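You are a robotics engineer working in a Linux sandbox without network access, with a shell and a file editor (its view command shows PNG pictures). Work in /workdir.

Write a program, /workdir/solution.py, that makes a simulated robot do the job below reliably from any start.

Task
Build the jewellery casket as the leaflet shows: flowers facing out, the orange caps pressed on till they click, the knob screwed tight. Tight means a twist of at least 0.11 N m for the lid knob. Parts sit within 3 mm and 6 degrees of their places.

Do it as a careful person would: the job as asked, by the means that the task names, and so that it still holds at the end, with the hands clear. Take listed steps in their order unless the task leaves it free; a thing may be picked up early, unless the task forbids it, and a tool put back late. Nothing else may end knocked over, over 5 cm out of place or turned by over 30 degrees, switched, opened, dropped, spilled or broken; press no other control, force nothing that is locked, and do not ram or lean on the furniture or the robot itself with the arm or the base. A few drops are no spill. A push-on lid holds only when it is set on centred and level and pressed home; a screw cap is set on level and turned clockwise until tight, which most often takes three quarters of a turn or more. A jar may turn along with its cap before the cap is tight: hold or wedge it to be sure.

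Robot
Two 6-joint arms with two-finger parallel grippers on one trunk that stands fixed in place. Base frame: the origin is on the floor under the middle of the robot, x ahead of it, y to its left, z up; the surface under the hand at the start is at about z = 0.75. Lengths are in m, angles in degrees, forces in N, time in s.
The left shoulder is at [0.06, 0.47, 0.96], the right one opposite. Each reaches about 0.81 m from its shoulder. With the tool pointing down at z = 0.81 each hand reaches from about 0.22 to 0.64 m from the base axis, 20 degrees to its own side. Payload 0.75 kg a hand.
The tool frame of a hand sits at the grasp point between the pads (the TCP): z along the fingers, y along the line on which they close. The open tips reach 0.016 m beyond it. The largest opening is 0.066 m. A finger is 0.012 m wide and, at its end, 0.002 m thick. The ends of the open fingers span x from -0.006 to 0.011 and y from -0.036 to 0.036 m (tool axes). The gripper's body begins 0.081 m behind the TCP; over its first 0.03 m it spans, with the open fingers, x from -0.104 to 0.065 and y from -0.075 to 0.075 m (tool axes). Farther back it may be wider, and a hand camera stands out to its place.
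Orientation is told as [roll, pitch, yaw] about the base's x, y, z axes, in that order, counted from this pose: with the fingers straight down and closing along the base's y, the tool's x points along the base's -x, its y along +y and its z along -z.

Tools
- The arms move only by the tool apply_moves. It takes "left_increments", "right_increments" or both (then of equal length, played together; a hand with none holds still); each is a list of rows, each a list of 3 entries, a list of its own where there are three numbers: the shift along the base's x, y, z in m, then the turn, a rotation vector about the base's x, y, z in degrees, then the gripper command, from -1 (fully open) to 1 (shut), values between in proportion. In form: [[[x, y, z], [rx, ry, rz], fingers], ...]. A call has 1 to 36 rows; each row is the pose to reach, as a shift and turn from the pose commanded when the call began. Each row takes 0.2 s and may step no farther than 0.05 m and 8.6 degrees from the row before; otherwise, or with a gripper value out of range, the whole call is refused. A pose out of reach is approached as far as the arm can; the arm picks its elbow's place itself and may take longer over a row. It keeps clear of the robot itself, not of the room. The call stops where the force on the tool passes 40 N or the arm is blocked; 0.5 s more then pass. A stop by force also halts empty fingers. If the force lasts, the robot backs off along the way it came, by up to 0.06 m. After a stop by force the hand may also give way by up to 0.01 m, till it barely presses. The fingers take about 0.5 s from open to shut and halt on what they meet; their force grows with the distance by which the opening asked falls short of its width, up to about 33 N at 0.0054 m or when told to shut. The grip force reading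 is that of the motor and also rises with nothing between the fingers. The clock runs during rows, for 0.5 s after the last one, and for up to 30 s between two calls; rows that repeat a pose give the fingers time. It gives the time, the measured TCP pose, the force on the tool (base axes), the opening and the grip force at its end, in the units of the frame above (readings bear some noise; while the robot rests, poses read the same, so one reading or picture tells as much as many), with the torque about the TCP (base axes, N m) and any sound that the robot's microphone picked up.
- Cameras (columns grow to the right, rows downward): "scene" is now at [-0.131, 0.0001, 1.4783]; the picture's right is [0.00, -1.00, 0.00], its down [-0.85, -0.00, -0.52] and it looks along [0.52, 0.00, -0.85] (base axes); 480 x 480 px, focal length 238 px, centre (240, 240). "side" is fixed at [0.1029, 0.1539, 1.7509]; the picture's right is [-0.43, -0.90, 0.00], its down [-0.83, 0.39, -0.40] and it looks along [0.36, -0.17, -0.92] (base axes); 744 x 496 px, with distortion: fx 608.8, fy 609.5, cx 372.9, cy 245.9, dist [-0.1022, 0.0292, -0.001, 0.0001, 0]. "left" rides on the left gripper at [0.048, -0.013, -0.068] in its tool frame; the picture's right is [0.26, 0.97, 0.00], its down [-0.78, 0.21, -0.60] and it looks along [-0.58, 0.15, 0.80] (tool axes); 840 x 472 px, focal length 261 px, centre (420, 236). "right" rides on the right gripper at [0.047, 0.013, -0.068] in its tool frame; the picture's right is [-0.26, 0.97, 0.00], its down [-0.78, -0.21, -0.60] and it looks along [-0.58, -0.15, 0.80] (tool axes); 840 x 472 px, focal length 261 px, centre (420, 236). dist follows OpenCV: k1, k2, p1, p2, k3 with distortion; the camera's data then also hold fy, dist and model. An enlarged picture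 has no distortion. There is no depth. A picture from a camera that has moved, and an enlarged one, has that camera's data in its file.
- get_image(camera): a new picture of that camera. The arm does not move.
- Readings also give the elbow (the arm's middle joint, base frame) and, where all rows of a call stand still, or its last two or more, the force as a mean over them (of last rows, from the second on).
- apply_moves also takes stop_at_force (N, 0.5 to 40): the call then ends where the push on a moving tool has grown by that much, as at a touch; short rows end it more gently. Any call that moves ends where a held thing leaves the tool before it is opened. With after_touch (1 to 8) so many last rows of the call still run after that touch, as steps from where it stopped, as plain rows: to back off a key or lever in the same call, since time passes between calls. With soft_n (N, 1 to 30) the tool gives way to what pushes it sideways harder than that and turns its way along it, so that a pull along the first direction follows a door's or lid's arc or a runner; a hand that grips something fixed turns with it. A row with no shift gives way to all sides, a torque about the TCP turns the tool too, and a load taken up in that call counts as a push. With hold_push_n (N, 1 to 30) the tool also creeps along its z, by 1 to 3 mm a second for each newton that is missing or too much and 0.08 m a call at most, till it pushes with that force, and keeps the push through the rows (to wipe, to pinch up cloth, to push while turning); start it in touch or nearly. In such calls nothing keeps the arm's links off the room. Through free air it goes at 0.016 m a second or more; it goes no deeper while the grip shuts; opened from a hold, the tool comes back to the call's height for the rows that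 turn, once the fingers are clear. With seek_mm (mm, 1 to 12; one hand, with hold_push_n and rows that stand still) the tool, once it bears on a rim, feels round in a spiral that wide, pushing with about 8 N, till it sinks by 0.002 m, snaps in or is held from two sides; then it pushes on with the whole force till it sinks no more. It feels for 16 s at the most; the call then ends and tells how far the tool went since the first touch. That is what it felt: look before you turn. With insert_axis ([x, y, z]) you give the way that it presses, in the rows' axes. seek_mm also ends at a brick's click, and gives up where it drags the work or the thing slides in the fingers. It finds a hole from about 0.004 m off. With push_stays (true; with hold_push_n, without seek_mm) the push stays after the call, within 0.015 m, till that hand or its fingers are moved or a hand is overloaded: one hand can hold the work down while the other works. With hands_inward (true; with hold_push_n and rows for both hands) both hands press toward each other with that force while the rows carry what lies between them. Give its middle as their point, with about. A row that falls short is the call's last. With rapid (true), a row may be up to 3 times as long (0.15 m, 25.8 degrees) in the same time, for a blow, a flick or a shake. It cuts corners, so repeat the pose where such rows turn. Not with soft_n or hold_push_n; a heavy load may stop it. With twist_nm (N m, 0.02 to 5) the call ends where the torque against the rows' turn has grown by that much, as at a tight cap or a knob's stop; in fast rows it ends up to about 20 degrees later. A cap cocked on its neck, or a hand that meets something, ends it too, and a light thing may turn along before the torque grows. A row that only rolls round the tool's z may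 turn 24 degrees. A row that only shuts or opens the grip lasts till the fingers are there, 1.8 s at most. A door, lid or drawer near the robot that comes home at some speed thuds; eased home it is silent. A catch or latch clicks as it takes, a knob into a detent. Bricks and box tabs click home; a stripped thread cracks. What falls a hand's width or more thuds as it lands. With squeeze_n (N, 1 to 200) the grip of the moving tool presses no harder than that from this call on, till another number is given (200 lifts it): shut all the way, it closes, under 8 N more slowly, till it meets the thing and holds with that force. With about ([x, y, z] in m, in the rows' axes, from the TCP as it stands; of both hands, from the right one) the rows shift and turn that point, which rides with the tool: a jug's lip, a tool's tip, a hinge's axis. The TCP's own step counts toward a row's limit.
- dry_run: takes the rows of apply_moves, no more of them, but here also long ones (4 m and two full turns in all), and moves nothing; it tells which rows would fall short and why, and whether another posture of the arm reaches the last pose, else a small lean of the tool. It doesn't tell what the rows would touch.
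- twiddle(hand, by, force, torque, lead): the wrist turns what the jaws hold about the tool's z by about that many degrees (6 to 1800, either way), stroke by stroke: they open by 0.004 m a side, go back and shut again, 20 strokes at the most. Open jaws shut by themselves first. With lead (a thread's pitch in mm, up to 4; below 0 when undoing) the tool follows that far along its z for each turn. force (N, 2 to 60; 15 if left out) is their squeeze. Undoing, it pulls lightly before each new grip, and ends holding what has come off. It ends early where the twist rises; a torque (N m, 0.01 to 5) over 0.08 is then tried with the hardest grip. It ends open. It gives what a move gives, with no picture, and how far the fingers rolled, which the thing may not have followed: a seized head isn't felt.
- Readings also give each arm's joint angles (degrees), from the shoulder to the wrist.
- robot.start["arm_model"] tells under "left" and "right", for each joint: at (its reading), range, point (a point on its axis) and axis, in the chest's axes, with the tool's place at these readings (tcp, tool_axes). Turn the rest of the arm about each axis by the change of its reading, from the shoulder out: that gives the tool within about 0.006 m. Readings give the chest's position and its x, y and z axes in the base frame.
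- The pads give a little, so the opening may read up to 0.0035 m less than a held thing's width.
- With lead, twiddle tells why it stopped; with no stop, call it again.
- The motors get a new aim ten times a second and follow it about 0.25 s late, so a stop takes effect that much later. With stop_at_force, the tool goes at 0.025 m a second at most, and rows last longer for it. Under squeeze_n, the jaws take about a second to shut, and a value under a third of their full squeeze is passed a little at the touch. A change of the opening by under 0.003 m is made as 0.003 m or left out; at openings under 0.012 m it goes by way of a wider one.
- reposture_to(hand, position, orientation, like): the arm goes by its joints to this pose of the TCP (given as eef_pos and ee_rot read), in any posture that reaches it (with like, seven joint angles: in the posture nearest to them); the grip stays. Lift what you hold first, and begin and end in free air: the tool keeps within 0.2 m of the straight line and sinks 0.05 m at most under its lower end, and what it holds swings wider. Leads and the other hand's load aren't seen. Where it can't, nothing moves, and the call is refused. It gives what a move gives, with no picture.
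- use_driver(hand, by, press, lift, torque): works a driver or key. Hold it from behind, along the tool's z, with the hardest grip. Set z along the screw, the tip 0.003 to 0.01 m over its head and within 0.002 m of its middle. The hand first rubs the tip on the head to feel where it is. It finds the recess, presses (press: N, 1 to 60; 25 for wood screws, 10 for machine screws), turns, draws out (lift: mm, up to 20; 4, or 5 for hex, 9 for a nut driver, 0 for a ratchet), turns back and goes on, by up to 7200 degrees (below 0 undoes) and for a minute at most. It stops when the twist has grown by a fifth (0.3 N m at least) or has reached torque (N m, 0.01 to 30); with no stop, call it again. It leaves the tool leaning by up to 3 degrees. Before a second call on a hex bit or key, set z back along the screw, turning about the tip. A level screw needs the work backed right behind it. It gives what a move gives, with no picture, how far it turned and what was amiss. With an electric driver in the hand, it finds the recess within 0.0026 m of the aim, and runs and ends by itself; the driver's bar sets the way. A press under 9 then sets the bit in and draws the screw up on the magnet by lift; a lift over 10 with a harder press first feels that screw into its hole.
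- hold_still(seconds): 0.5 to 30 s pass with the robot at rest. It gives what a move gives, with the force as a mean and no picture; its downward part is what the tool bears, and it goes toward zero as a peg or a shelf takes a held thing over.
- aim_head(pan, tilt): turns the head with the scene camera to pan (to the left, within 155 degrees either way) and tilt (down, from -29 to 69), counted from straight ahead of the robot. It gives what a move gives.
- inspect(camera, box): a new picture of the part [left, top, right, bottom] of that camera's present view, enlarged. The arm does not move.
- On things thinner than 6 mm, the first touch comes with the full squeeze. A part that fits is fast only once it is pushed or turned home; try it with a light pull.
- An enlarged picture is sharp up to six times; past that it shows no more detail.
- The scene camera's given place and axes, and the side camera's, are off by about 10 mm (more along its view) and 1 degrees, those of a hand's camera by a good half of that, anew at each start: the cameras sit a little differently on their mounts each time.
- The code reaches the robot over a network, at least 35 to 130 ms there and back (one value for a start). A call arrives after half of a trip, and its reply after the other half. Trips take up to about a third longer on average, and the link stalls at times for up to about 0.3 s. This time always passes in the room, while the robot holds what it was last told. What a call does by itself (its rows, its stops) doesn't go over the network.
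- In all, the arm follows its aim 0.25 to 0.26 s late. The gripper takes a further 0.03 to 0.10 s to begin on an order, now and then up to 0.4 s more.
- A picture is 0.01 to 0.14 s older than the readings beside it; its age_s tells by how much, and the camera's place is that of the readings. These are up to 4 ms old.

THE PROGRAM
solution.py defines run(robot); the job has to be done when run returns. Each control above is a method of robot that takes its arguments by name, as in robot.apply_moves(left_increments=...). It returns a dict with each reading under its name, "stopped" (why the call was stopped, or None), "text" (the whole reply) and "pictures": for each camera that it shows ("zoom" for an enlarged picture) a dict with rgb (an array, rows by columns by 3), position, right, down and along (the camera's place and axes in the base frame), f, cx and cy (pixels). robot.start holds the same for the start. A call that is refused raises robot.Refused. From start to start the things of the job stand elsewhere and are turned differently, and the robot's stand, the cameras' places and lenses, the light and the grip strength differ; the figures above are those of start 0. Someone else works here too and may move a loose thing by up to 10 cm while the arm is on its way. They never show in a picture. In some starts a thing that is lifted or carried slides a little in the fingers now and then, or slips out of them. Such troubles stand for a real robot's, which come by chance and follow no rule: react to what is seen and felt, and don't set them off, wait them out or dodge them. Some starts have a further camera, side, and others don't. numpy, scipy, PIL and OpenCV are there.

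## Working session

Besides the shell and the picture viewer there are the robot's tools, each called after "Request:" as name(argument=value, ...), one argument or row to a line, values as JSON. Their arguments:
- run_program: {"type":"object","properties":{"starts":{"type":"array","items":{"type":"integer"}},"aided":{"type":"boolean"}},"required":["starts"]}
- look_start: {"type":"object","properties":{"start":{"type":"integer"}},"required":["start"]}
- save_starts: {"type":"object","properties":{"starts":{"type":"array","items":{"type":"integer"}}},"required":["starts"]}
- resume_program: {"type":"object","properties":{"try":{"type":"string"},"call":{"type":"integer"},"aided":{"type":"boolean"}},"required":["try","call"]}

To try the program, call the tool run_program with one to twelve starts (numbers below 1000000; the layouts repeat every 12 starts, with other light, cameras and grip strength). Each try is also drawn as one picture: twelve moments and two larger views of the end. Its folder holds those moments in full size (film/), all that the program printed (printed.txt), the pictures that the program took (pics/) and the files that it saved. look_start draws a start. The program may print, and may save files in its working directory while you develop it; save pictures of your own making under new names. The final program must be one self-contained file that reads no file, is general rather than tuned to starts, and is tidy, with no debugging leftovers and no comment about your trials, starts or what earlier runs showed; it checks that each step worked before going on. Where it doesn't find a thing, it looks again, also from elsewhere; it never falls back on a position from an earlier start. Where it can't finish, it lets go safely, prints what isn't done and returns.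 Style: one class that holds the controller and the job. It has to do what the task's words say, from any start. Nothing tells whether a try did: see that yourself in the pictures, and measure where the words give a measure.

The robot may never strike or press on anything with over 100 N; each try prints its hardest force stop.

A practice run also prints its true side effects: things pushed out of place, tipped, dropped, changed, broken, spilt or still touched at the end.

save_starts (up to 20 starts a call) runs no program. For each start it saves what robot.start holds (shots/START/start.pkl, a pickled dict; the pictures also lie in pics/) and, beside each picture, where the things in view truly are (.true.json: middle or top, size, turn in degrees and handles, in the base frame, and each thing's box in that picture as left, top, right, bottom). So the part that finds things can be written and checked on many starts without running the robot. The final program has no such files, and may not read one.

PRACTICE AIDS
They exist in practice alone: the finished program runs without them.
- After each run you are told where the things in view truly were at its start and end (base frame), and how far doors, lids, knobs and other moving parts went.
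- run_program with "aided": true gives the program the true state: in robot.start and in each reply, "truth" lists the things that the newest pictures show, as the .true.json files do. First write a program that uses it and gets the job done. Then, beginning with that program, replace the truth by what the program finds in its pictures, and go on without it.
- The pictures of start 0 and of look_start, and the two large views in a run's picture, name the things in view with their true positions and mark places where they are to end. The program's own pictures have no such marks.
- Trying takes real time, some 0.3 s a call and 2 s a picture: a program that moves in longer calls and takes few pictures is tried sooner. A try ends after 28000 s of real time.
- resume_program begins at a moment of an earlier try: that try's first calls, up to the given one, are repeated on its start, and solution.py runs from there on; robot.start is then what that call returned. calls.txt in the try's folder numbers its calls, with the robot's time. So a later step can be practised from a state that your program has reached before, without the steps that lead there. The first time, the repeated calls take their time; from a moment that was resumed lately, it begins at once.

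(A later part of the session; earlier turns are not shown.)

```bash
cd /workdir/dev; cat src/c_vision.py
```

```text
# Fitting solids to a picture. Here poses and solids are in the camera's axes.

def project(view, points):
    return points[..., :2] / np.maximum(points[..., 2:], 1) * view.f + view.c


def rays(view, pixels):
    return np.c_[(pixels - view.c) / view.f, np.ones(len(pixels))]


def lattice(view, step):
    return np.stack(np.meshgrid(*(np.arange(step // 2, n, step) for n in view.size)), -1).reshape(-1, 2)


def cast(view, solids, pixels):
    """Depth, solid, face and expected colour of what lies at each pixel."""
    ray = rays(view, pixels)
    depth, which, face = np.full(len(ray), np.inf), np.full(len(ray), -1), np.zeros(len(ray), int)
    colour = np.tile(np.array(GREY, float), (len(ray), 1))
    for k, s in enumerate(solids):
        near = np.arange(len(ray))
        if s.corners[:, 2].min() > 1:
            uv = project(view, s.corners)
            near = np.flatnonzero(((pixels >= uv.min(0)) & (pixels <= uv.max(0))).all(1))
        if not len(near):
            continue
        slope = ray[near] @ s.normals.T + 1e-12
        t = s.offsets / slope
        entries = np.where(slope < 0, t, -np.inf)
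        entry = entries.max(1)
        hit = (entry < np.where(slope > 0, t, np.inf).min(1)) & (entry > 0) & (entry < depth[near])
        at, f = near[hit], entries[hit].argmax(1)
        depth[at], which[at], face[at] = entry[hit], k, f
        colour[at] = s.colours[f] * (0.65 + 0.35 * (s.normals[f] @ view.up)[:, None])
    return depth, which, face, colour


def subset(marks, keep):
    return Bag(**{name: values[keep] for name, values in vars(marks).items()})


def outline(view, solids, others, spacing):
    """Marks on the edges that the solids should show, with the step in colour expected across each."""
    def joined(value):
        return np.concatenate([value(k, s) for k, s in enumerate(solids)])

    e = Bag(ends=joined(lambda k, s: s.corners[s.edges[:, :2]]), front=joined(lambda k, s: s.offsets[s.edges[:, 2:]] < 0),
            faces=joined(lambda k, s: s.edges[:, 2:]), outward=joined(lambda k, s: s.normals[s.edges[:, 2:]].sum(1)),
            traits=joined(lambda k, s: np.tile([k, s.doubt, s.bevel, s.smooth], (len(s.edges), 1))),
            soft=joined(lambda k, s: s.smooth & (s.edges[:, 2:].max(1) < len(s.offsets) - 2)))
    e.edge = np.arange(len(e.ends))
    e = subset(e, e.front.any(1) & ~(e.front.all(1) & e.soft) & (e.ends[:, :, 2].max(1) > 13))
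    for i in (0, 1):
        a, b = e.ends[:, i], e.ends[:, 1 - i]
        a += (b - a) * (np.maximum(12 - a[:, 2], 0) / np.maximum(b[:, 2] - a[:, 2], 1))[:, None]
    uv = project(view, e.ends)
    e.length = np.linalg.norm(uv[:, 1] - uv[:, 0], axis=1)
    e.normals = unit((uv[:, 1] - uv[:, 0])[:, ::-1] * [-1, 1])
    e = subset(e, (e.length > np.where(e.traits[:, 3], 0.5, 4)) & (uv.max(1) > 0).all(1) & (uv.min(1) < view.size).all(1))
    counts = np.clip(e.length / spacing, 1, 400).astype(int)
    m = subset(e, np.repeat(np.arange(len(counts)), counts))
    share = (np.arange(counts.sum()) - np.repeat(counts.cumsum() - counts, counts) + 0.5) / np.repeat(counts, counts)
    a, b = m.ends[:, 0], m.ends[:, 1]
    m.points = a + (b - a) * (share * a[:, 2] / (share * a[:, 2] + (1 - share) * b[:, 2]))[:, None]
    m = subset(m, ((project(view, m.points) > 3) & (project(view, m.points) < view.size - 4)).all(1))
    uv, depth = project(view, m.points), m.points[:, 2]
    solid, m.doubt, bevel, m.smooth = m.traits.T
    found = cast(view, solids + others, np.vstack([uv - 1.2 * m.normals, uv + 1.2 * m.normals]))
    depths, which, face, colour = (np.array(np.split(values, 2)) for values in found)
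    own = (which == solid) & ((face == m.faces[:, 0]) | (face == m.faces[:, 1]) | (m.smooth > 0))
    step = (colour[1] - colour[0]) @ OPPONENT.T
    m.strength, m.step = np.linalg.norm(step, axis=1), unit(step)
    m.run = np.where(m.smooth, -20 * solid - 10 + np.arctan2(*m.normals.T) // 0.5, m.edge)
    m.sides = which[0] + 199 * which[1] + 0.5 * m.soft
    grazing = np.cross(m.ends[:, 0], m.ends[:, 1])
    out = np.where(m.front.all(1)[:, None], m.outward, grazing * np.sign((grazing * m.outward).sum(1))[:, None])
    m.points = m.points + (unit(out) - 2 * m.outward / (m.outward ** 2).sum(1)[:, None]) * bevel[:, None]
    return subset(m, own.any(0) & (own | (depths > depth - 2 - 6 * depth / view.f)).all(0) & (m.strength > 5))


def balance(view, solids):
    """Sets the picture's colours so that the board looks as grey as it is."""
    pixels = lattice(view, 16)
    _, which, _, colour = cast(view, solids, pixels)
    seen = view.image[tuple(pixels[(which >= 0) & (np.abs(colour - GREY).max(1) < 1)].T[::-1])]
    seen = seen[(seen.min(1) > 0.6 * seen.max(1)) & (seen.max(1) > 60)]
    view.gain = (GREY / np.median(seen, 0)).astype(np.float32) if len(seen) > 10 else 1
    view.image, view.gradients = view.image * view.gain, {}


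def sample(view, points):
    """The picture's colours at the points."""
    return cv2.remap(view.image, project(view, points)[None].astype(np.float32), None, cv2.INTER_LINEAR)[0]


def tinted(colours, tint):
    """Which colours have the tint: a hue, how far from it they may lie, and their least saturation."""
    hue, saturation, value = cv2.split(cv2.cvtColor(np.float32(colours / 255), cv2.COLOR_RGB2HSV))
    return (np.abs((hue - tint[0] + 180) % 360 - 180) < tint[1]) & (saturation > tint[2]) & (value > 0.13)


def cover(view, solids, margin=0):
    """The mask of the pixels that the solids cover."""
    mask = np.zeros(view.size[::-1], np.uint8)
    for s in solids:
        if s.corners[:, 2].max() > 5:
            uv = project(view, np.maximum(s.corners, [-np.inf, -np.inf, 5]))
            cv2.fillConvexPoly(mask, cv2.convexHull(uv.round().astype(np.int32)), 1)
    return cv2.dilate(mask, np.ones((2 * margin + 1,) * 2)) > 0


def patches(mask, bridge):
    """The convex outlines of the mask's patches, with gaps of so many pixels bridged."""
    closed = cv2.morphologyEx(mask.astype(np.uint8), cv2.MORPH_CLOSE, np.ones((bridge + 1, bridge + 1)))
    contours = cv2.findContours(closed, cv2.RETR_EXTERNAL, cv2.CHAIN_APPROX_NONE)[0]
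    return [cv2.convexHull(c)[:, 0].astype(np.float32) for c in contours if cv2.contourArea(c) > 8]


def adapt(view, marks, width):
    """Blends the expected steps with those that the picture shows along each run of marks, as light and shade vary."""
    uv = project(view, marks.points)[:, None] + np.array([[-width], [width]]) * marks.normals[:, None]
    colours = cv2.remap(view.image, uv.astype(np.float32), None, cv2.INTER_LINEAR) @ OPPONENT.T
    _, group = np.unique(np.c_[marks.run, marks.sides], axis=0, return_inverse=True)
    step = marks.step * marks.strength[:, None]
    seen = np.array([np.vstack([(colours[:, 1] - colours[:, 0])[group == g], step[group == g][:1]]).mean(0) for g in range(group.max() + 1)])
    step = 0.35 * step + 0.65 * seen[group]
    marks.strength, marks.step = np.maximum(np.linalg.norm(step, axis=1), 10), unit(step)


def response(view, marks, pixels, blur):
    """How much of the step in colour at each pixel (marks by places by 2) is the expected one, and how much is not."""
    if blur not in view.gradients:
        soft = cv2.GaussianBlur(view.image @ OPPONENT.T, (0, 0), blur)
        view.gradients[blur] = [cv2.Sobel(soft, cv2.CV_32F, *d, ksize=1) * (1.25 * blur) for d in ((1, 0), (0, 1))]
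    gx, gy = (cv2.remap(g, pixels.astype(np.float32), None, cv2.INTER_LINEAR) for g in view.gradients[blur])
    wanted = (marks.normals[:, :, None] * marks.step[:, None]).astype(np.float32)
    good = (gx @ wanted[:, 0, :, None] + gy @ wanted[:, 1, :, None])[..., 0]
    return good, np.sqrt(np.maximum(np.einsum('nkc,nkc->nk', gx, gx) + np.einsum('nkc,nkc->nk', gy, gy) - good ** 2, 0))


def flow(view, points, T):
    """The shift in pixels of the points for each twist of the body at T."""
    x, y, z = points.T
    lens = np.zeros((len(z), 2, 3))
    lens[:, 0, 0] = lens[:, 1, 1] = view.f / z
    lens[:, 0, 2], lens[:, 1, 2] = -view.f * x / z ** 2, -view.f * y / z ** 2
    shift = lens @ T[:3, :3]
    return np.concatenate([shift, np.radians(np.cross(carry(inv(T), points)[:, None], shift))], 2)


def search(view, marks, T, cov, rng):
    """Searches the spread cov about T for the pose whose edges best meet the picture's."""
    marks = subset(marks, rng.permutation(len(marks.points))[:350])
    uv, J = project(view, marks.points), flow(view, marks.points, T)
    mean, now, weight = np.zeros(6), cov, inv(cov)
    for _ in range(9):
        reach = np.sqrt(np.median(np.einsum('nai,ij,naj->n', J, now, J)) / 2)
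        if reach < 2:
            break
        blur = min((1.5, 2.5, 4, 6), key=lambda b: abs(b - reach / 3))
        tries = mean + rng.standard_normal((700, 6)) @ np.linalg.cholesky(now).T * 1.2
        good, wrong = response(view, marks, uv[:, None] + (J @ tries.T).transpose(0, 2, 1), blur)
        score = np.clip((good - 0.5 * wrong) / (0.5 * marks.strength[:, None]), 0, 1).mean(0)
        best = tries[np.argsort(0.001 * ((tries @ weight) * tries).sum(1) - score)[:30]]
        share = np.linspace(1, 0.1, 30) ** 2
        mean = share @ best / share.sum()
        now = np.cov(best.T, aweights=share) + 0.1 * now
    return T @ untwist(mean)


def match(view, marks, reach, blur):
    """The three likeliest offsets across each mark at which the picture shows the expected step, and their merits."""
    steps = np.linspace(-reach, reach, 2 * int(np.ceil(2 * reach / blur)) + 1)
    good, wrong = response(view, marks, project(view, marks.points)[:, None] + steps[:, None] * marks.normals[:, None], blur)
    a, b, c = good[:, :-2], good[:, 1:-1], good[:, 2:]
    peak = (b > a) & (b >= c) & (b > 0.15 * marks.strength[:, None] + 1) & (b > 0.8 * wrong[:, 1:-1])
    offsets = steps[1:-1] + (steps[1] - steps[0]) * 0.5 * (a - c) / np.minimum(a - 2 * b + c, -1e-6)
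    merit = np.where(peak, np.minimum(b / (0.6 * marks.strength[:, None]), 1), 0)
    order = np.argsort(-np.where(peak, b, 0), 1)[:, :3]
    return np.take_along_axis(offsets, order, 1), np.take_along_axis(merit, order, 1)


def fit(view, solids, T0, cov, others, rng, spacing=6):
    """The pose of a body that is expected at T0 with spread cov; share is the part of its edges that was found."""
    weight, T, scale = inv(cov), T0, max(1.0, view.f / 520)
    for stage in (None, (10, 1.5, 4), (5, 1.5, 2), (3.5, 1.0, 1.2)):
        marks = outline(view, moved(solids, T), others, spacing)
        if len(marks.points) < 8:
            return Bag(T=T0, cov=cov, share=0, count=0, marks=marks)
        if stage is None:
            T = search(view, marks, T, cov, rng)
            continue
        reach, blur, width = stage
        if reach < 6:
            adapt(view, marks, 1.5 * blur * scale)
        offsets, merit = match(view, marks, reach * scale, round(blur * scale ** 0.7, 1))
        J = np.einsum('na,nai->ni', marks.normals, flow(view, marks.points, T))
        doubt = marks.doubt * view.f / marks.points[:, 2]
        _, group, count = np.unique(marks.run, return_inverse=True, return_counts=True)
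        variance = 0.5 ** 2 + count[group] * (0.15 ** 2 + doubt ** 2)
        drift, step = twist(inv(T0) @ T), np.zeros(6)
        for slack in (2, 1.5, 1.2, 1, 1, 1):
            miss = offsets - (J @ step)[:, None]
            trust = merit / (1 + miss ** 2 / ((slack * width) ** 2 * scale / 2 + doubt[:, None] ** 2)) ** 2
            best = np.arange(len(J)), trust.argmax(1)
            w = trust[best] / variance
            known = J.T @ (J * w[:, None]) + weight
            step = np.linalg.solve(known, J.T @ (w * offsets[best]) - weight @ drift)
        T = T @ untwist(step)
    marks.trust, marks.offset, marks.shift = trust[best], offsets[best], J @ step
    return Bag(T=T, cov=inv(known), share=(marks.trust > 0.2).mean(), count=(marks.trust > 0.2).sum(), marks=marks)
```

```bash
cd /workdir/dev; sed -n 1,480p src/d_job.py
```

```text
class Unfinished(Exception):
    """The job cannot be carried on."""


class Setback(Exception):
    """A step did not work and has to be tried anew."""


class CasketBuilder:
    """Holds what is believed about the arms and the parts, moves the arms and does the job.

    The arms' readings are a few degrees off, so a Kalman filter keeps the board's place (x, y, z, yaw), the frame's play
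    in its jig (x, y, yaw) and both arms' joint offsets, and corrects them with every picture from a hand.
    """

    def __init__(self, robot):
        self.robot, self.rng, self.heard, self.astray = robot, np.random.default_rng(0), '', True
        self.belief = np.r_[480.0, 100, 758, np.zeros(16)]
        self.cov = np.diag(np.r_[12, 12, 3, 1.5, 0.5, 0.5, 0.3, [1.5, 1.5, 1.5, 2.5, 2.5, 3] * 2] ** 2)
        self.arms = [Bag(name=name, side=side, shoulder=pose((60, 470 * side, 960)), slots=np.arange(6) + first, opening=OPEN,
                         trim=np.zeros((3, 6)), aim=None, load=None, leg=None, seen=np.zeros(6))
                     for name, side, first in (('left', 1, 7), ('right', -1, 13))]
        self.read(robot.start)
        for arm in self.arms:
            arm.mount = inv(arm.shoulder @ chain(arm.q)[6]) @ self.as_view(robot.start['pictures'][arm.name]).T
        self.things = [Bag(kind=KINDS[name], T=pose((x, y, 0)), seat=None, sure=True) for name, x, y in RACKS]
        self.decoys = []

    # What is believed

    def read(self, reply):
        for arm in self.arms:
            turn = Rotation.from_euler('xyz', reply[arm.name + '_ee_rot'], degrees=True).as_rotvec(degrees=True)
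            arm.q = solve(inv(arm.shoulder) @ pose(np.array(reply[arm.name + '_eef_pos']) * 1000, turn) @ DOWN)[0]
            arm.gap = reply[arm.name + '_finger_gap'] * 1000
        self.heard += str(reply.get('heard', ''))
        return reply

    def base(self, arm):
        return inv(pose(self.belief[:3], self.belief[3] * Z)) @ arm.shoulder

    def joints(self, arm):
        return arm.q + self.belief[arm.slots]

    def tool(self, arm):
        return self.base(arm) @ chain(self.joints(arm))[6]

    def frame(self):
        return pose((*self.belief[4:6], 0), self.belief[6] * Z)

    def place(self, thing):
        """A thing's pose; its T counts from the tool that holds it, from the frame once it is fitted, else from the board."""
        for arm in self.arms:
            if arm.load is thing:
                return self.tool(arm) @ thing.T
        return thing.T if thing.seat is None else self.frame() @ thing.T

    def solids(self, things):
        return [s for thing in things for s in moved(thing.kind.solids, self.place(thing))]

    def resting(self, but=None):
        return [thing for thing in self.things if thing is not but and all(arm.load is not thing for arm in self.arms)]

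    def scenery(self, but=None):
        return BOARD + moved(FRAME, self.frame()) + self.solids(self.resting(but))

    def loose(self, kind):
        return [thing for thing in self.resting() if thing.kind is kind and thing.seat is None]

    def free_seats(self, kind):
        return [S for S in kind.seats if not any(t.kind is kind and t.seat is not None and np.allclose(t.seat[:3, 3], S[:3, 3]) for t in self.things)]

    def host(self, kind):
        return next((thing for thing in self.things if thing.kind.name == kind.host), None)

    def target(self, kind, seat):
        """Where a seat truly is, as the part that it is on has some play."""
        host = self.host(kind)
        if host is None:
            return self.frame() @ seat
        point = np.r_[seat[:2, 3], max(seat[2, 3], CROSS + 10)]
        return self.frame() @ pose((carry(host.T @ inv(host.seat), point) - point) * [1, 1, 0]) @ seat

    # Looking

    @staticmethod
    def as_view(picture):
        image = picture['rgb'].astype(np.float32)
        right, along = unit(np.array([picture['right'], picture['along']], float))
        T = axes(np.array(picture['position']) * 1000, unit(right - along * (right @ along)), along)
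        return Bag(image=image, size=np.array(image.shape[1::-1]), f=picture['f'], c=np.array([picture['cx'], picture['cy']]) - 0.5,
                   T=T, up=T[2, :3], gradients={}, hand=[], fingers=[], whole=None)

    def picture(self, camera, region=None):
        reply = self.robot.get_image(camera=camera) if region is None else self.robot.inspect(camera=camera, box=region)
        view = self.as_view(reply['pictures'][camera if region is None else 'zoom'])
        view.camera = camera
        return view

    def fit(self, view, solids, T, cov, others, enough=0.5, tries=3, spacing=6):
        """The best of a few fits of a body expected at T (camera's axes), or the first that finds enough of its edges."""
        best = None
        for _ in range(tries):
            found = fit(view, solids, T, cov, others, self.rng, spacing)
            best = found if best is None or found.share > best.share else best
            if best.share >= enough:
                break
        return best

    def overview(self):
        """An enlarged picture of the whole board from the head, with the camera's pose fitted to the board."""
        self.read(self.robot.aim_head(pan=float(np.degrees(np.arctan2(self.belief[1], self.belief[0] + 90))), tilt=52))
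        wide, scenery = self.picture('scene'), self.scenery()
        if self.astray:
            self.belief[:4] = self.find_board(wide, scenery)
        site = pose(self.belief[:3], self.belief[3] * Z)
        uv = project(wide, carry(inv(wide.T) @ site, list(product((-230, 160), (-450, 450), (0,)))))
        size = min(np.ptp(uv, axis=0).max(), wide.size.min() - 1)
        corner = np.clip((uv.min(0) + uv.max(0) - size) / 2, 0, wide.size - size - 1)
        view = self.picture('scene', [int(v) for v in (*corner, *(corner.astype(int) + int(size)))])
        T = inv(view.T) @ site
        balance(view, moved(scenery, T))
        found = self.fit(view, scenery, T, spread(12, 1.5) + spread(5, 0.7, inv(T)), [], spacing=4)
        if found.share < 0.25:
            self.lose_board()
        view.T, view.whole = inv(found.T), wide
        return view

    def find_board(self, view, scenery):
        """The board's x, y, z and yaw at which its colours agree best with the picture's."""
        T = inv(view.T) @ pose(self.belief[:3])
        pixels = lattice(view, 2)
        depth, which, _, colour = cast(view, moved(scenery, T), pixels)
        keep = (which > 0) | ((which == 0) & (self.rng.random(len(which)) < 0.25))
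        points = carry(inv(T), rays(view, pixels[keep]) * depth[keep, None])
        wanted = (colour[keep] - colour[keep].mean(0)) @ OPPONENT.T
        colours = cv2.GaussianBlur(view.image @ OPPONENT.T, (0, 0), 1.2)

        def agreement(site):
            uv = project(view, carry(inv(view.T) @ pose(site[:3], site[3] * Z), points))
            seen = colours[tuple(np.clip(uv.round().astype(int), 0, view.size - 1).T[::-1])]
            return (seen * wanted).sum() / np.linalg.norm(seen - seen.mean(0))

        best = max(product(range(340, 660, 12), range(-200, 340, 12), (758,), range(-20, 21, 10)), key=agreement)
        return max((best + np.array(step) for step in product(range(-12, 13, 4), range(-12, 13, 4), (0,), range(-8, 9, 2))), key=agreement)

    def lose_board(self):
        self.astray = True
        self.cov[:4, :4] += np.diag([12, 12, 2, 1.5]) ** 2 * (self.cov[0, 0] < 100)
        raise Setback('the board is not where it was')

    def find_mount(self, arm):
        """Finds where the camera sits on the hand from the outline of the fingers. Tells whether it did."""
        view = self.picture(arm.name)
        view.image, view.up = np.minimum(view.image.max(2, keepdims=True), 140).repeat(3, 2), np.zeros(3)
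        fingers, T = finger_solids(arm.gap), inv(arm.mount)
        cov = spread((4, 4, 8), 0.4, arm.mount)
        for _ in range(4):
            found = self.fit(view, fingers[:4], T, cov, moved(fingers[4:], T), 0.8)
            T, cov = found.T, spread((2, 2, 4), 0.3, arm.mount)
        if found.share > 0.55:
            arm.mount = inv(T)
        return found.share > 0.55

    def register(self, view, arm, solids, others, origin, slack=0):
        """Fits solids that stand at origin() to a hand's picture and, if they are found, corrects the belief. Gives the fit.

        slack is how far the board may have been pushed.
        """
        prior, doubt = self.belief.copy(), self.cov + np.diag(np.r_[1, 1, 0, 0.12, np.zeros(15)] * slack) ** 2

        def expected(belief):
            self.belief = belief
            T = inv(self.tool(arm) @ arm.mount) @ origin()
            self.belief = prior
            return T

        T = expected(prior)
        H = np.array([twist(inv(T) @ expected(prior + step)) for step in np.eye(len(prior)) * 0.01]).T * 100
        cov = H @ doubt @ H.T + spread(0.05, 0.02)
        found = self.fit(view, solids, T, cov, moved(others, T @ inv(origin())) + view.hand, 0.45)
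        found.taken = found.share > 0.45 and found.count > 60 if slack else found.share > 0.3 and found.count > 14
        if found.taken:
            gain, belief = doubt @ H.T @ inv(cov), prior
            for _ in range(3):
                belief = prior + gain @ (twist(inv(expected(belief)) @ found.T) + H @ (belief - prior))
            self.belief, self.cov = belief, doubt - gain @ (cov - found.cov) @ gain.T
        return found

    def look(self, arm, but=None, close=False):
        """A picture from a hand, by which the belief is corrected; close: for work on the frame, which may have shifted."""
        self.read(self.robot.hold_still(seconds=0.5))
        view = self.picture(arm.name)
        travelled = min(np.abs(arm.q - arm.seen).max() / 25, 1)
        self.cov[arm.slots, arm.slots] += np.array([0.08, 0.08, 0.1, 0.22, 0.22, 0.22]) ** 2 * (0.08 + travelled)
        arm.seen = arm.q
        T = inv(self.tool(arm) @ arm.mount)
        view.up, view.fingers = T[:3, 2], moved(finger_solids(arm.gap), inv(arm.mount))
        view.hand = view.fingers + (moved(self.solids([arm.load]), T) if arm.load else [])
        known = [t for t in self.resting(but) if t.sure and (t.kind.style == 'plate' or t.seat is not None)]
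        fixed, rough = BOARD + moved(FRAME, self.frame()), [Bag(**{**vars(s), 'doubt': 1.0}) for s in self.solids(known)]
        unsure = self.solids([t for t in self.resting() if all(t is not other for other in known)])
        balance(view, moved(fixed + rough + unsure, T) + view.hand)
        for slack in (0, 8):
            found = self.register(view, arm, fixed + rough, unsure, lambda: np.eye(4), slack)
            if found.taken:
                break
        if found.share < 0.22 and len(found.marks.points) > 200:
            self.lose_board()
        if close:
            self.cov[4:7, 4:7] += np.diag([0.4, 0.4, 0.2]) ** 2
            self.register(view, arm, FRAME, BOARD + rough + unsure, self.frame)
        view.T, view.located = self.tool(arm) @ arm.mount, found.taken
        return view

    def enlarge(self, view, point, radius):
        """An enlarged part of a view, taken while its camera has not moved, that shows the ball about the point."""
        whole, point = view.whole or view, carry(inv(view.T), point)
        half = whole.size / whole.size[1] * np.clip(radius * whole.f / max(point[2], 1), whole.size[1] / 10, whole.size[1] / 2 - 1)
        corner = np.clip(project(whole, point) - half, 0, whole.size - 2 * half - 1)
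        zoom = self.picture(view.camera, [int(v) for v in (*corner, *(corner + 2 * half))])
        return Bag(**{**vars(view), 'image': zoom.image * view.gain, 'size': zoom.size, 'f': zoom.f, 'c': zoom.c, 'gradients': {}})

    def measure(self, view, thing, cov, share=0.45):
        """Corrects a thing's pose, which has the spread cov. Tells whether the thing was found."""
        T = inv(view.T) @ self.place(thing)
        others = moved(self.scenery(thing), inv(view.T)) + (view.fingers if any(arm.load is thing for arm in self.arms) else view.hand)
        found = self.fit(view, thing.kind.solids, T, cov, others, 0.6, spacing=3)
        if found.share < share or found.count < 10:
            return False
        thing.T = thing.T @ inv(T) @ found.T
        return True

    # Finding

    @staticmethod
    def middle(thing):
        return carry(thing.T, Z * thing.kind.height / 2)

    @staticmethod
    def ground(view, pixels, height):
        """Where the pixels' rays are so high over the board or, beside it, over the table."""
        ray = rays(view, pixels) @ view.T[:3, :3].T
        on = [view.T[:3, 3] + ray * ((height + z - view.T[2, 3]) / np.minimum(ray[:, 2:], -1e-3)) for z in (0, TABLE)]
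        return on[0] if (np.abs(on[0].mean(0)[:2] - [-45, 0]) < [158, 373]).all() else on[1]

    def sight(self, view, kind, but=None):
        """Rough poses of the loose caps, knobs or lids in a view that are not yet known, the likeliest first."""
        taken = cover(view, moved(self.solids(self.resting(but)) + SURROUNDINGS[1:2], inv(view.T)) + view.hand, 1)
        found = []
        for hull in patches(tinted(view.image, kind.tint) & ~taken, 2):
            points = self.ground(view, hull, 15 if kind.style == 'lid' else kind.height / 2)
            (x, y), sides, yaw = cv2.minAreaRect(np.float32(points[:, :2]))
            if kind.style == 'lid':
                T, size = pose((x, y, 10), Z * (yaw + 90 * (sides[0] > sides[1]))), np.prod(sides) / (143 * 93)
            else:
                T = pose((x, y, points[0, 2] - kind.height / 2))
                size = cv2.contourArea(hull) / cover(view, moved(kind.solids, inv(view.T) @ T)).sum().clip(1)
            if -228 < x < 200 and abs(y) < 480 and 0.3 < size < 2.4:
                found.append((abs(np.log(size)) + 0.5 * (T[2, 3] < 0), T))
        return [T for _, T in sorted(found, key=lambda pair: pair[0])]

    def sight_plate(self, view, kind):
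        """The pose, upright, leaning or lying, of a plate that fills a patch of its colours which nothing known explains."""
        def coloured(image):
            return cv2.morphologyEx(np.uint8(tinted(image, kind.tint) | tinted(image, WOOD_TINT)), cv2.MORPH_CLOSE, np.ones((3, 3))) > 0

        camera, centre, others = inv(view.T), pose(-Z * kind.height / 2), moved(self.scenery(), inv(view.T)) + view.hand
        seen = coloured(view.image[1::2, 1::2])
        _, which, _, expected = cast(view, others, lattice(view, 2))
        evidence = np.pad(np.where(seen, ~coloured(expected.reshape(*seen.shape, 3)), -1.0 * (which.reshape(seen.shape) < 1)), 1)
        ys, zs = np.linspace(8 - kind.half, kind.half - 8, 6), np.linspace(7, kind.height - 7, 3)
        inside = list(product((0,), ys, zs))
        around = [*product((0,), ys, (-9, kind.height + 9)), *product((0,), (-kind.half - 9, kind.half + 9), zs)]
        places = np.array([*product(range(-230, 171, 8), range(-430, 431, 8), (0,)), *product(range(-48, 49, 8), range(-72, 73, 8), (RIM,))])
        guesses = []
        for roll, yaw in product((-45, 0, 45, 90), range(0, 180, 10)):
            T = grounded(kind, pose(turn=Z * yaw) @ pose(turn=Y * roll) @ centre)
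            uv = project(view, carry(camera, places)[:, None] + carry(T, inside + around) @ view.T[:3, :3])
            votes = evidence[tuple(np.clip(uv // 2 + 1, 0, view.size // 2 + 1).astype(int).T[::-1])]
            scores = votes[:len(inside)].mean(0) - 0.5 * votes[len(inside):].mean(0)
            guesses.append((scores.max(), roll, pose(places[scores.argmax()]) @ T))
        fits = []
        for _, rolled in groupby(guesses, lambda guess: guess[1]):
            score, _, guess = max(rolled, key=lambda guess: guess[0])
            if score > 0.3:
                zoom = self.enlarge(view, carry(guess, Z * kind.height / 2), kind.half + 25)
                for T in [guess] + [guess @ about(Z * kind.height / 2, 180 * X)] * (not kind.painted):
                    fits.append(self.fit(zoom, kind.solids, camera @ T, spread(5, (6, 12, 6), inv(centre)), others, 0.8, spacing=4))
        return [view.T @ found.T for found in sorted(fits, key=lambda found: -found.share)[:1] if found.share > 0.5]

    def gather(self, view, kind):
        """Adds what a view shows of the missing parts of a kind."""
        missing = len(self.free_seats(kind)) - len(self.loose(kind))
        poses = (self.sight_plate if kind.style == 'plate' else self.sight)(view, kind) if missing else []
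        poses = [T for T in poses if all(np.linalg.norm(T[:2, 3] - decoy[:2]) > 15 for decoy in self.decoys)]
        self.things += [Bag(kind=kind, T=T, seat=None, sure=False) for T in poses[:missing]]
        for thing in self.loose(kind):
            if kind.style == 'lid':
                self.measure(view, thing, spread((4, 4, 3), (4, 4, 3)), 0.3)
                self.face_lid(view, thing)
            elif kind.style == 'plate' and kind.painted:
                self.face_panel(view, thing)

    def survey(self):
        """Looks from the head for the loose parts, and finds the board and calibrates the hands if that is due."""
        for arm in self.arms:
            self.park(arm)
        view = self.overview()
        self.things = [thing for thing in self.things if thing.kind.style == 'plate' or thing.seat is not None]
        for kind in sorted(KINDS.values(), key=lambda kind: ('lid', 'barrel', 'plate').index(kind.style)):
            self.gather(view, kind)
        for arm in self.arms * self.astray:
            if not any(self.watch(arm, (-20, 70 * arm.side, 20), distance) and self.find_mount(arm) and self.look(arm).located
                       for distance in (190, 150, 170)):
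                raise Setback(f'the {arm.name} hand is not calibrated')
        self.astray = False

    def search(self, kind):
        """Looks for a missing part from the head, and then with the hands from place to place."""
        self.survey()
        for y, x in product((-330, -120, 120, 330), (-120, 80)):
            arm = self.arms[int(self.belief[1] + y < 0)]
            if not self.loose(kind) and self.watch(arm, (x, y, 0), 170):
                self.gather(self.look(arm), kind)
        if not self.loose(kind):
            if not self.decoys:
                raise Unfinished(f'a {kind.name} is nowhere to be seen')
            self.decoys = []
            raise Setback(f'a {kind.name} is not found')

    def lose(self, thing):
        """Forgets a thing that is not where it was believed to be."""
        self.things = [other for other in self.things if other is not thing]
        if not thing.sure and thing.seat is None:
            self.decoys.append(thing.T[:3, 3])
        raise Setback(f'the {thing.kind.name} is not where it was')

    @staticmethod
    def face_lid(view, thing):
        """Turns the lid's pose by half a turn if the pink petals are on its other side."""
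        petals = np.array([(-11 + x, y + side, 5) for x in (-5, 0, 5) for y in (-36, 44) for side in (-2, 2)])
        pink = [(sample(view, carry(inv(view.T) @ thing.T, petals * [s, s, 1])) @ [1, -2, 1]).mean() for s in (1, -1)]
        if pink[1] > pink[0]:
            thing.T = thing.T @ pose(turn=180 * Z)

    def face_panel(self, view, thing):
        """Turns a panel's pose by half a turn if its flowers are seen to be on its other side."""
        kind, T = thing.kind, inv(view.T) @ thing.T
        points = carry(T, list(product((0,), np.linspace(-0.8, 0.8, 15) * kind.half, np.linspace(0.2, 0.8, 5) * kind.height)))
        uv = project(view, points)
        _, which, face, _ = cast(view, moved(kind.solids, T) + moved(self.scenery(thing), inv(view.T)) + view.hand, uv)
        shown = (which == 0) & (face < 3) & (face != 1) & ((uv > 0) & (uv < view.size)).all(1)
        paint, wood = (tinted(sample(view, points)[None], tint)[0][shown].sum() for tint in (kind.tint, WOOD_TINT))
        if (wood > 10 + 4 * paint) if T[:3, 0] @ T[:3, 3] > 0 else (paint > 10 + wood / 2):
            thing.T = thing.T @ pose(turn=180 * Z)

    def orient(self, view, thing):
        """Finds how a cap or the knob lies from an enlarged view. Tells whether it is there; it is sure if one of its ends was seen."""
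        kind, middle, camera = thing.kind, self.middle(thing), inv(view.T)
        others = moved(self.scenery(thing), camera) + view.hand
        toward = unit(view.T[:3, 3] - middle)
        around = [along((0, 0, 0), toward) @ pose(turn=Z * yaw) @ pose(turn=Y * tilt)
                  for tilt, step in ((0, 360), (25, 60), (50, 36), (75, 30)) for yaw in range(0, 360, step)]
        fits = []
        for axis in [thing.T[:3, 2] * np.sign(thing.T[:3, 2] @ toward)] + [T[:3, 2] for T in around]:
            T = along(middle, axis) @ pose(-Z * kind.height / 2)
            cov = spread((2, 2, 1), (9, 9, 0.1) if fits else (2, 2, 0.1), inv(T) @ pose(middle))
            fits.append(self.fit(view, kind.solids, camera @ T, cov, others, tries=1 if fits else 2, enough=0.75, spacing=4))
            if fits[0].share > 0.75:
                break
        best = max(fits, key=lambda found: found.share)
        if best.share < 0.5:
            return False
        ring = np.array([(np.cos(a), np.sin(a), 0) for a in np.arange(24) * np.pi / 12])
        inner, outer = (np.median(sample(view, carry(best.T, ring * r + Z * kind.height)).max(1)) for r in (0.6 * kind.bore, 0.8 * kind.rim))
        T = view.T @ best.T
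        thing.sure = T[:3, 2] @ toward > 0.45
        axis = T[:3, 2] * (-1 if (inner < 0.75 * outer if thing.sure else T[:3, 2] @ thing.T[:3, 2] < 0) else 1)
        thing.T = along(carry(T, Z * kind.height / 2), Z if axis[2] > 0.985 else axis) @ pose(-Z * kind.height / 2)
        return True

    def locate(self, arm, thing):
        """Looks for a loose thing from the hand, near where it is believed to be."""
        view, kind = self.look(arm, thing), thing.kind
        if kind.style == 'barrel':
            near = sorted(self.sight(view, kind, thing), key=lambda T: np.linalg.norm(T[:2, 3] - self.middle(thing)[:2]))
            if near:
                thing.T = pose((near[0][:3, 3] - self.middle(thing)) * [1, 1, 0]) @ thing.T
            found = near and self.orient(self.enlarge(view, self.middle(thing), 1.3 * kind.width), thing)
        elif kind.style == 'lid':
            found = self.measure(view, thing, spread((4, 4, 3), (4, 4, 2)))
            self.face_lid(view, thing)
        else:
            found = self.measure(view, thing, spread((2, 3, 0.3), (0.1, 1, 1.5)) if thing.sure else spread(4, 4, pose(Z * kind.height / 2)))
        if not found:
            self.lose(thing)

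    # Moving

    def play(self, arm, path, opening=None, push=None, free=True, **options):
        """Leads the joints along a path, allowing for their sag and friction; push adds to the angles asked for."""
        arm.opening = arm.opening if opening is None else min(opening, OPEN)
        at, side, run, aims = self.joints(arm), np.zeros(6, int), np.zeros(6), []
        for k, q in enumerate(path):
            way = np.sign(q - at).astype(int)
            goes = (np.abs(q - at) > 0.03 + 0.15 * FRICTION) | ((way == side) & (way != 0))
            run = np.where(goes, np.abs(q - at) + run * (way == side), run)
            at, side = np.where(goes, q, at), np.where(goes, way, side)
            bent = sag(at)
            asked = at - self.belief[arm.slots] - bent + (FRICTION + 0.47 * np.abs(bent)) * side + arm.trim[side, range(6)]
            aims += between(aims[-1] if aims else arm.aim, arm.shoulder @ chain(asked + (0 if push is None else push[k]))[6], 48, 8.4)
        for first in range(0, len(aims), 36):
            rows = [[((T[:3, 3] - arm.aim[:3, 3]) / 1000).tolist(), twist(T @ inv(arm.aim))[3:].tolist(), 1 - 2 * arm.opening / OPEN]
                    for T in aims[first:first + 36]]
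            reply = self.read(self.robot.apply_moves(**{arm.name + '_increments': rows}, **options))
            arm.aim = aims[first + len(rows) - 1]
            if reply['stopped']:
                self.restart(arm, chain(arm.q)[6])
                self.check_grip(arm)
                return reply
        if free:
            arm.trim[side, range(6)] += 0.15 * np.clip(at - self.joints(arm), -0.5, 0.5) * (run > 0.1)
        return reply

    def restart(self, arm, T):
        """Sends the arm to a pose from its shoulder, as it reads, so that it is known what the arm was last asked for."""
        arm.aim = arm.shoulder @ T
        turn = Rotation.from_matrix((arm.aim @ DOWN)[:3, :3]).as_euler('xyz', degrees=True)
        self.read(self.robot.reposture_to(hand=arm.name, position=(arm.aim[:3, 3] / 1000).tolist(), orientation=turn.tolist()))

    def angles(self, arm, T):
        return solve(inv(self.base(arm)) @ T)[0]

    def strain(self, arm, tools):
        return strain(inv(self.base(arm)) @ tools, self.belief[arm.slots])

    def move(self, arm, T, speed=12, hold=1, **more):
        """Moves the tool straight to T, by about speed mm a row."""
        start = self.tool(arm)
        count = steps(start, T, speed, 3.5)
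        shares = list(ease(np.arange(1, count + 1) / count)) + [1] * hold
        return self.play(arm, [self.angles(arm, blend(start, T, s)) for s in shares], **more)

    def settle(self, arm, T, within=1.0, tries=3, **more):
        """Moves the tool to T and corrects until the readings put the fingertips within so many mm of it."""
        for _ in range(tries):
            self.move(arm, T, **more)
            tips = [(x, 0, 16) for x in (-40, 40)]
            if np.abs((carry(self.tool(arm), tips) - carry(T, tips)) * [1, 1, 0.6]).max() < within:
                break

    def bulk(self, arm, opening):
        balls = hand_balls(opening, arm.mount[:3, 3])
        return np.vstack([balls, carry_balls(arm.load.T, arm.load.kind.balls)]) if arm.load else balls

    def travel(self, arm, goal, opening=None):
        """Swings the arm to the joint angles goal, raising its shoulder on the way as far as is needed to keep clear."""
        start, base = self.joints(arm), self.base(arm)
        balls, solids = self.bulk(arm, max(arm.gap, opening or 0)), self.scenery() + SURROUNDINGS
        t = np.linspace(0, 1, 41)
        best = None
        for lift in (0, 4, 8, 13, 19, 26):
            path = start + np.outer(ease(t * 1.4 - 0.2) if lift else t, goal - start)
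            path[:, 1] -= lift * ease(t * 4) * ease(4 - t * 4)
            poses = [base @ chain(q)[6] for q in path]
            room = np.array([clearance(carry_balls(T, balls), solids) for T in poses])
            spare = (room - np.minimum(np.minimum(room[0] + 100 * t, room[-1] + 100 * (1 - t)) - 3, 25)).min()
            if best is None or spare > best[0]:
                best = spare, path, poses
            if spare > 0:
                break
        _, path, poses = best
        strides = np.abs([twist(inv(a) @ b) for a, b in zip(poses, poses[1:])]).reshape(-1, 2, 3)
        clock = np.r_[0, np.maximum((np.linalg.norm(strides, axis=2) / [28, 6]).max(1), np.abs(np.diff(path, axis=0)).max(1) / 9).cumsum()]
        count = int(np.ceil(clock[-1])) + 3
        pace = np.minimum(np.minimum(np.arange(1, count + 1) / 2, np.arange(count, 0, -1) / 3.5), 1).cumsum()
        rows = np.array([np.interp(pace / pace[-1] * clock[-1], clock, column) for column in path.T]).T
        if self.play(arm, [*rows, goal], opening)['stopped']:
            raise Setback(f'the {arm.name} arm is blocked')
```

```bash
cd /workdir/dev; sed -n 481,760p src/d_job.py
```

```text
    def park(self, arm):
        rest = np.array([25 * arm.side, -35, 125, 0, 85, 0])
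        if arm.aim is None:
            self.restart(arm, chain(rest)[6])
        elif np.abs(self.joints(arm) - rest).max() > 8:
            self.travel(arm, rest)

    def visit(self, arm, T, opening=None):
        """Brings the tool to T from wherever it is, with the other arm out of the way."""
        self.park(self.arms[arm.side > 0])
        self.travel(arm, self.angles(arm, T), opening)

    def grip(self, arm, opening):
        arm.opening = min(opening, OPEN)
        self.read(self.robot.apply_moves(**{arm.name + '_increments': [[[0, 0, 0], [0, 0, 0], 1 - 2 * arm.opening / OPEN]] * 2}))

    def easiest(self, arm, tools, costs, balls, room, but=None):
        """The index of the tool pose that suits the arm best and leaves so much room round the balls, or None."""
        costs, solids = costs + self.strain(arm, tools), self.scenery(but) + SURROUNDINGS
        return next((k for k in np.argsort(costs) if np.isfinite(costs[k]) and clearance(carry_balls(tools[k], balls), solids) > room), None)

    def watch(self, arm, point, distance, way=Z):
        """Brings the hand to where its camera sees the point, if possible along the way or against it. Tells whether it could."""
        tools = np.array([pinch(point, 0, yaw, lean) @ pose((-15, 0, 16 - distance)) for yaw in range(0, 360, 20) for lean in range(-30, 61, 10)])
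        k = self.easiest(arm, tools, 12 * (1 - np.abs(unit(point - (tools @ arm.mount)[:, :3, 3]) @ way)), self.bulk(arm, OPEN), 18)
        if k is not None:
            self.visit(arm, tools[k], OPEN)
        return k is not None

    # Planning

    def grip_costs(self, arm, kind):
        """What speaks against each grip of a part, the more if the hand's camera cannot see a plate's near end or would touch it."""
        if kind.style != 'plate':
            return kind.costs
        view = Bag(f=261, c=np.array([420, 236]), up=Z)
        ends = [carry(inv(G @ arm.mount), [(0, np.sign(G[1, 0]) * kind.half, z) for z in (0, kind.height)]) for G in kind.grips]
        uv = project(view, np.vstack(ends))
        hidden = (uv[:, 1] < 12) | (cast(view, moved(finger_solids(5), inv(arm.mount)), uv + [0, 10])[1] >= 0)
        camera = hand_balls(OPEN, arm.mount[:3, 3])[:1]
        touching = [clearance(carry_balls(G, camera), kind.solids) < 2 for G in kind.grips]
        return np.where(touching, np.inf, kind.costs + hidden.reshape(-1, 2) @ [2.5, 0.7])

    def spots(self, thing):
        """Poses on the board in which the thing could be set down to be taken up anew."""
        kind, solids = thing.kind, self.scenery(thing)[1:]
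        tilts = [(0, 0, 0), *kind.tilts] if kind.style == 'barrel' or self.place(thing)[2, 2] < 0.9 else [(0, 0, 0)]
        turned = [grounded(kind, pose(turn=Z * yaw) @ pose(turn=tilt) @ pose(-Z * kind.height / 2)) for tilt in tilts for yaw in range(0, 360, 30)]
        poses = [pose((x, y, 0)) @ T for x in (-165, -135, -105) for y in range(-270, 151, 35) for T in turned]
        return [T for T in poses if carry(T, kind.corners)[:, 0].min() > -195 and clearance(carry_balls(T, kind.balls), solids) > 14]

    def stances(self, kind, poses, rises):
        """All ways in which an arm can hold a part at the poses and so much higher, as far as its reach and the table allow."""
        big = hand_balls(OPEN, self.arms[0].mount[:3, 3])
        big = big[big[:, 3] > 14]
        upward = np.einsum('pi,gij->pgj', poses[:, 2], kind.grips)
        askew = np.r_[0.75 if kind.style == 'plate' else 0.3, [0.2] * (len(poses) - 1)]
        at, grip = np.nonzero((upward[..., 2] < -0.45) & (np.abs(upward[..., 1]) < askew[:, None]))
        clear = (upward[at, grip, :3] @ big[:, :3].T + upward[at, grip, 3:] - big[:, 3]).min(1) > TABLE
        at, grip = at[clear], grip[clear]
        tools = poses[at] @ kind.grips[grip]
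        raised = tools + np.outer(rises[at], pose(Z) - np.eye(4)).reshape(-1, 4, 4)
        cost = np.array([self.strain(arm, tools) + self.strain(arm, raised) + self.grip_costs(arm, kind)[grip]
                         for arm in self.arms]) / 2
        arm, k = np.nonzero(np.isfinite(cost))
        return Bag(arm=arm, at=at[k], tool=tools[k], cost=cost[arm, k], hold=2 * kind.classes[grip[k]] + arm)

    def plan(self, thing, seat, spots=()):
        """The next leg on a thing's best way to its seat, if need be over spots where it is put down and taken anew.

        A plate may be let go a little above its seat, to slide the rest of the way.
        """
        kind = thing.kind
        turns = (0, 180) if kind.style == 'plate' and not kind.painted else (0,)
        goals = [(seat @ pose(turn=Z * turn), drop) for turn in turns for drop in ((0, 5, 10) if kind.style == 'plate' else (0,))]
        poses = np.array([thing.T] + [lifted(self.target(kind, S), drop) for S, drop in goals] + list(spots))
        tolls = np.r_[np.inf, [drop / 3 for _, drop in goals], [3] * len(spots)]
        is_goal = (np.arange(len(poses)) > 0) & (np.arange(len(poses)) <= len(goals))
        ways = self.stances(kind, poses, np.where(is_goal & (kind.style == 'plate'), 65, 30))
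        solids = moved(BOARD[:1] + SURROUNDINGS[:1], pose(-4 * Z)) + self.scenery(thing)[1:] + SURROUNDINGS[1:]
        balls = [{size: hand_balls(size + 14, arm.mount[:3, 3]) for size in (kind.width, kind.height)} for arm in self.arms]
        checked = set()
        while True:
            value = np.where(is_goal, 0, np.inf)
            for _ in range(4 if len(spots) else 1):
                arrive = ways.cost + (value + tolls)[ways.at]
                leave = ways.cost + least(ways.hold, arrive, 2 * len(kind.grips))[ways.hold]
                value = np.where(is_goal, 0, least(ways.at, leave, len(poses)))
            if not np.isfinite(value[0]):
                return None
            route, here = [], 0
            while not is_goal[here] and len(route) < 8:
                route.append(np.where(ways.at == here, leave, np.inf).argmin())
                route.append(np.where(ways.hold == ways.hold[route[-1]], arrive, np.inf).argmin())
                here = ways.at[route[-1]]
            if checked.issuperset(route):
                grip, stop = inv(thing.T) @ ways.tool[route[0]], ways.at[route[1]]
                S, drop = goals[stop - 1] if is_goal[stop] else (None, 0)
                to = ways.tool[route[1]] @ inv(grip)
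                return Bag(thing=thing, arm=self.arms[ways.arm[route[0]]], grip=grip, to=to, drop=drop, cost=value[0],
                           girth=girth(kind, grip), seat=None if S is None else S @ inv(poses[stop]) @ to)
            for k in set(route) - checked:
                size = girth(kind, inv(poses[ways.at[k]]) @ ways.tool[k])
                room = clearance(carry_balls(ways.tool[k], balls[ways.arm[k]][size]), solids)
                ways.cost[k] += np.inf if room < 1.5 else (max(6 - room, 0) / 3) ** 2
                checked.add(k)

    def best_leg(self, kind, seat):
        legs = [leg for leg in (self.plan(thing, seat) for thing in self.loose(kind)) if leg]
        if min([leg.cost for leg in legs], default=np.inf) > 5:
            legs = [leg for leg in (self.plan(thing, seat, self.spots(thing)) for thing in self.loose(kind)) if leg]
        return min(legs, key=lambda leg: leg.cost, default=None)

    # Handling

    @staticmethod
    def holds(arm, size):
        return max(size - 5.5, 1.5) < arm.gap < size + 3

    def over(self, thing, T):
        """The tool's pose T raised until the fingers are well above the thing."""
        top = carry(self.place(thing), thing.kind.corners)[:, 2].max()
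        return lifted(T, max(45, top + 27 - carry(T, (3, 0, 16.5))[2]))

    def raise_load(self, arm):
        """Lifts the held thing straight up, out of the frame if it is in it."""
        corners = carry(self.place(arm.load), arm.load.kind.corners)
        inside = (np.abs(corners.mean(0)[:2]) < [65, 90]).all()
        self.move(arm, lifted(self.tool(arm), max(28, inside * (RIM + 20 - corners[:, 2].min()))), speed=7, free=False)
        self.check_grip(arm)

    def pick(self, leg):
        """Takes a thing up, unless it turns out to lie otherwise than the leg was planned for. Tells whether it did."""
        arm, thing, kind, planned = leg.arm, leg.thing, leg.thing.kind, leg.thing.T
        standing = kind.style == 'plate' and thing.sure

        def shift():
            return self.middle(thing) - carry(planned, Z * kind.height / 2)

        def grip():
            return (pose(shift()) @ planned if kind.style == 'barrel' else thing.T) @ leg.grip

        self.visit(arm, self.over(thing, grip()), OPEN)
        self.locate(arm, thing)
        if kind.style == 'barrel' and not thing.sure:
            if self.watch(arm, self.middle(thing), 70, thing.T[:3, 2]):
                self.locate(arm, thing)
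            return False
        if np.linalg.norm(shift()) > 8 or (planned * thing.T).sum(0)[2 if kind.style == 'barrel' else 0:3].min() < 0.99:
            return False
        self.move(arm, lifted(grip(), 24), opening=leg.girth + 24)
        if not self.measure(self.look(arm, thing), thing, spread((1, 1, 0.6), (0.2, 0.5, 0.5) if standing or kind.style == 'barrel' else 1)):
            self.lose(thing)
        self.move(arm, lifted(grip(), 8), opening=leg.girth + 14)
        self.settle(arm, grip(), speed=4)
        self.grip(arm, SHUT)
        arm.load, arm.leg, thing.T = thing, leg, inv(self.tool(arm)) @ thing.T
        self.check_grip(arm)
        tool = self.tool(arm)
        view = self.look(arm)
        thing.T = inv(self.tool(arm)) @ tool @ thing.T
        self.measure(view, thing, spread((1.5, 0.7, 0.3), (0.15, 3, 1.5)) if standing else spread(1, 2))
        leg.held = thing.T
        self.raise_load(arm)
        return True

    def release(self, arm, seat=None):
        thing = arm.load
        T = self.place(thing)
        thing.T, thing.seat, thing.sure, thing.arm, arm.load = T if seat is None else inv(self.frame()) @ T, seat, seat is None, arm, None
        self.grip(arm, arm.leg.girth + 14)
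        self.move(arm, self.over(thing, self.tool(arm)), speed=10)

    def check_grip(self, arm):
        """Raises a setback if the load is gone; one that slips out right over its seat may have fallen into it."""
        thing = arm.load
        if thing is None or self.holds(arm, arm.leg.girth):
            return
        seat = arm.leg.seat
        if seat is not None and np.linalg.norm((self.place(thing) - self.frame() @ seat)[:2, 3]) < 6:
            self.release(arm, seat)
            raise Setback(f'the {thing.kind.name} has slipped')
        self.release(arm)
        self.lose(thing)

    def see_load(self, arm, close=False):
        """Looks how the held thing lies in the fingers and, if close, where its seat is. Tells whether the thing was seen."""
        view, thing = self.look(arm, close=close), arm.load
        self.check_grip(arm)
        if close and thing.kind.host:
            self.measure(view, self.host(thing.kind), spread((0.5, 0.7, 0.2), (0.2, 1, 0.3)))
        if thing.kind.style == 'barrel':
            view = self.enlarge(view, carry(self.place(thing), Z * thing.kind.height / 2), 1.2 * thing.kind.width)
        slides = ((1, 0.4, 1), (2.5, 2.5, 1.5)), ((4, 1, 4), (6, 12, 5)), ((7, 1, 7), (6, 30, 5))
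        return any(self.measure(view, thing, spread(shift, turn, inv(thing.T) @ PADS)) for shift, turn in slides)

    def check_load(self, arm):
        name = arm.load.kind.name
        if not self.see_load(arm, True):
            raise Setback(f'the {name} is not seen in the hand')
        slide = twist(inv(PADS) @ arm.load.T @ inv(arm.leg.held) @ PADS)
        if np.linalg.norm(slide[:3]) > 8 or np.linalg.norm(slide[3:]) > 15:
            raise Setback(f'the {name} has slid too far in the fingers')

    def steer(self, arm, T, **more):
        """Moves the held thing to T."""
        return self.move(arm, T @ inv(arm.load.T), **more)

    def sway(self, arm, T, step, force):
        """Aims the held thing at T and works the step's point to and fro along its ways, about its pivot if it has one."""
        q = self.angles(arm, T @ inv(arm.load.T))
        poses, local = chain(q), inv(self.base(arm)) @ T
        lever = levers(poses, carry(local, step.point)) - (0 if step.pivot is None else levers(poses, carry(local, step.pivot)))
        phase, path = np.arange(1, 10) * np.pi / 3, np.tile(q, (11, 1))
        for way, swings in zip(step.ways, (np.sin(phase), np.cos(phase))):
            torque = lever @ local[:3, :3] @ way
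            give = torque / STIFFNESS * [1, 0, 0, 1, 1, 1]
            stroke = 0.4 + force * (0.3 + np.radians(torque / STIFFNESS @ torque))
            path[:9] += np.outer(swings * np.minimum(np.linspace(3, 0.4, 9), 1), give * stroke / np.radians(give @ torque))
        self.play(arm, path, free=False)

    def lower(self, arm, T, step, stride=2.0, patience=3):
        """Lowers the held thing to T, watching the step's point, in strides too short to press hard. Tells whether it got there."""
        stalls = 0
        for _ in range(40):
            left = carry(self.place(arm.load), step.point)[2] - carry(T, step.point)[2]
            self.check_grip(arm)
            if left < 0.7 or stalls > patience:
                return left < 0.7
            aim = lifted(T, max(left - (2.0 if stalls else stride), -0.3))
            if stalls:
                self.sway(arm, aim, step, 1.1 * stalls)
            else:
                self.steer(arm, aim, speed=3, free=False)
            gained = left - carry(self.place(arm.load), step.point)[2] + carry(T, step.point)[2]
            stalls = 0 if gained > 0.4 * min(left, 2.0 if stalls else stride) else stalls + 1
        return False

    def line_up(self, arm, T, points, height, within):
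        """Brings the held thing down to so high over T, with the points on it within so much (its x and y) of their places."""
        for k in range(5):
            miss = (carry(self.place(arm.load), points) - carry(T, points)) @ T[:3, :3]
            over = miss[:, 2].min()
            if (np.abs(miss[:, :2]) < np.add(within, 0.1 * k)).all() and over < height + 2.2:
                return
            self.steer(arm, lifted(T, height + max(over - height - 3, 0) / 2), speed=4)

    def enter(self, arm, seat, mouth, within, *steps):
        """Leads the held thing into an opening that it meets at the pose mouth, and on by the steps; all count from the seat."""
        kind, points = arm.load.kind, [step.point for step in steps]
        for attempt in range(6):
            self.steer(arm, lifted(self.target(kind, seat) @ mouth, 7), speed=5)
            self.check_load(arm)
            T = self.target(kind, seat) @ pose(self.rng.normal(0, 0.1 * attempt, 3) * [1, 1, 0])
            self.line_up(arm, T @ mouth, points, 2, within)
            if all(self.lower(arm, T @ step.T, step) for step in steps):
                self.check_load(arm)
                if (carry(self.place(arm.load), points) - carry(T @ steps[-1].T, points))[:, 2].max() < 2:
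                    return
            self.steer(arm, lifted(self.place(arm.load), 12), speed=5, free=False)
        raise Setback(f'the {kind.name} does not go in')

    def set_down(self, arm, T):
        """Puts the held thing down on the board."""
        thing = arm.load
        self.visit(arm, lifted(T, 30) @ inv(thing.T))
        self.see_load(arm)
        self.steer(arm, lifted(T, 7), speed=8)
        self.steer(arm, lifted(T, 3))
        self.lower(arm, lifted(T, -2), stage(np.eye(4)), patience=0)
        self.release(arm)
        if thing.kind.style == 'barrel':
            middle, axis = self.middle(thing), thing.T[:3, 2]
            thing.T = grounded(thing.kind, along(middle, Z if axis[2] > 0.9 else unit(axis * [1, 1, 0])) @ pose(-Z * thing.kind.height / 2))
        else:
            thing.T, thing.sure = pose((thing.T - T)[:3, 3] * [1, 1, 0]) @ T, T[2, 2] > 0.9

    def withdraw(self, arm):
        """Takes a hand straight up from its work, and puts down what it holds."""
```

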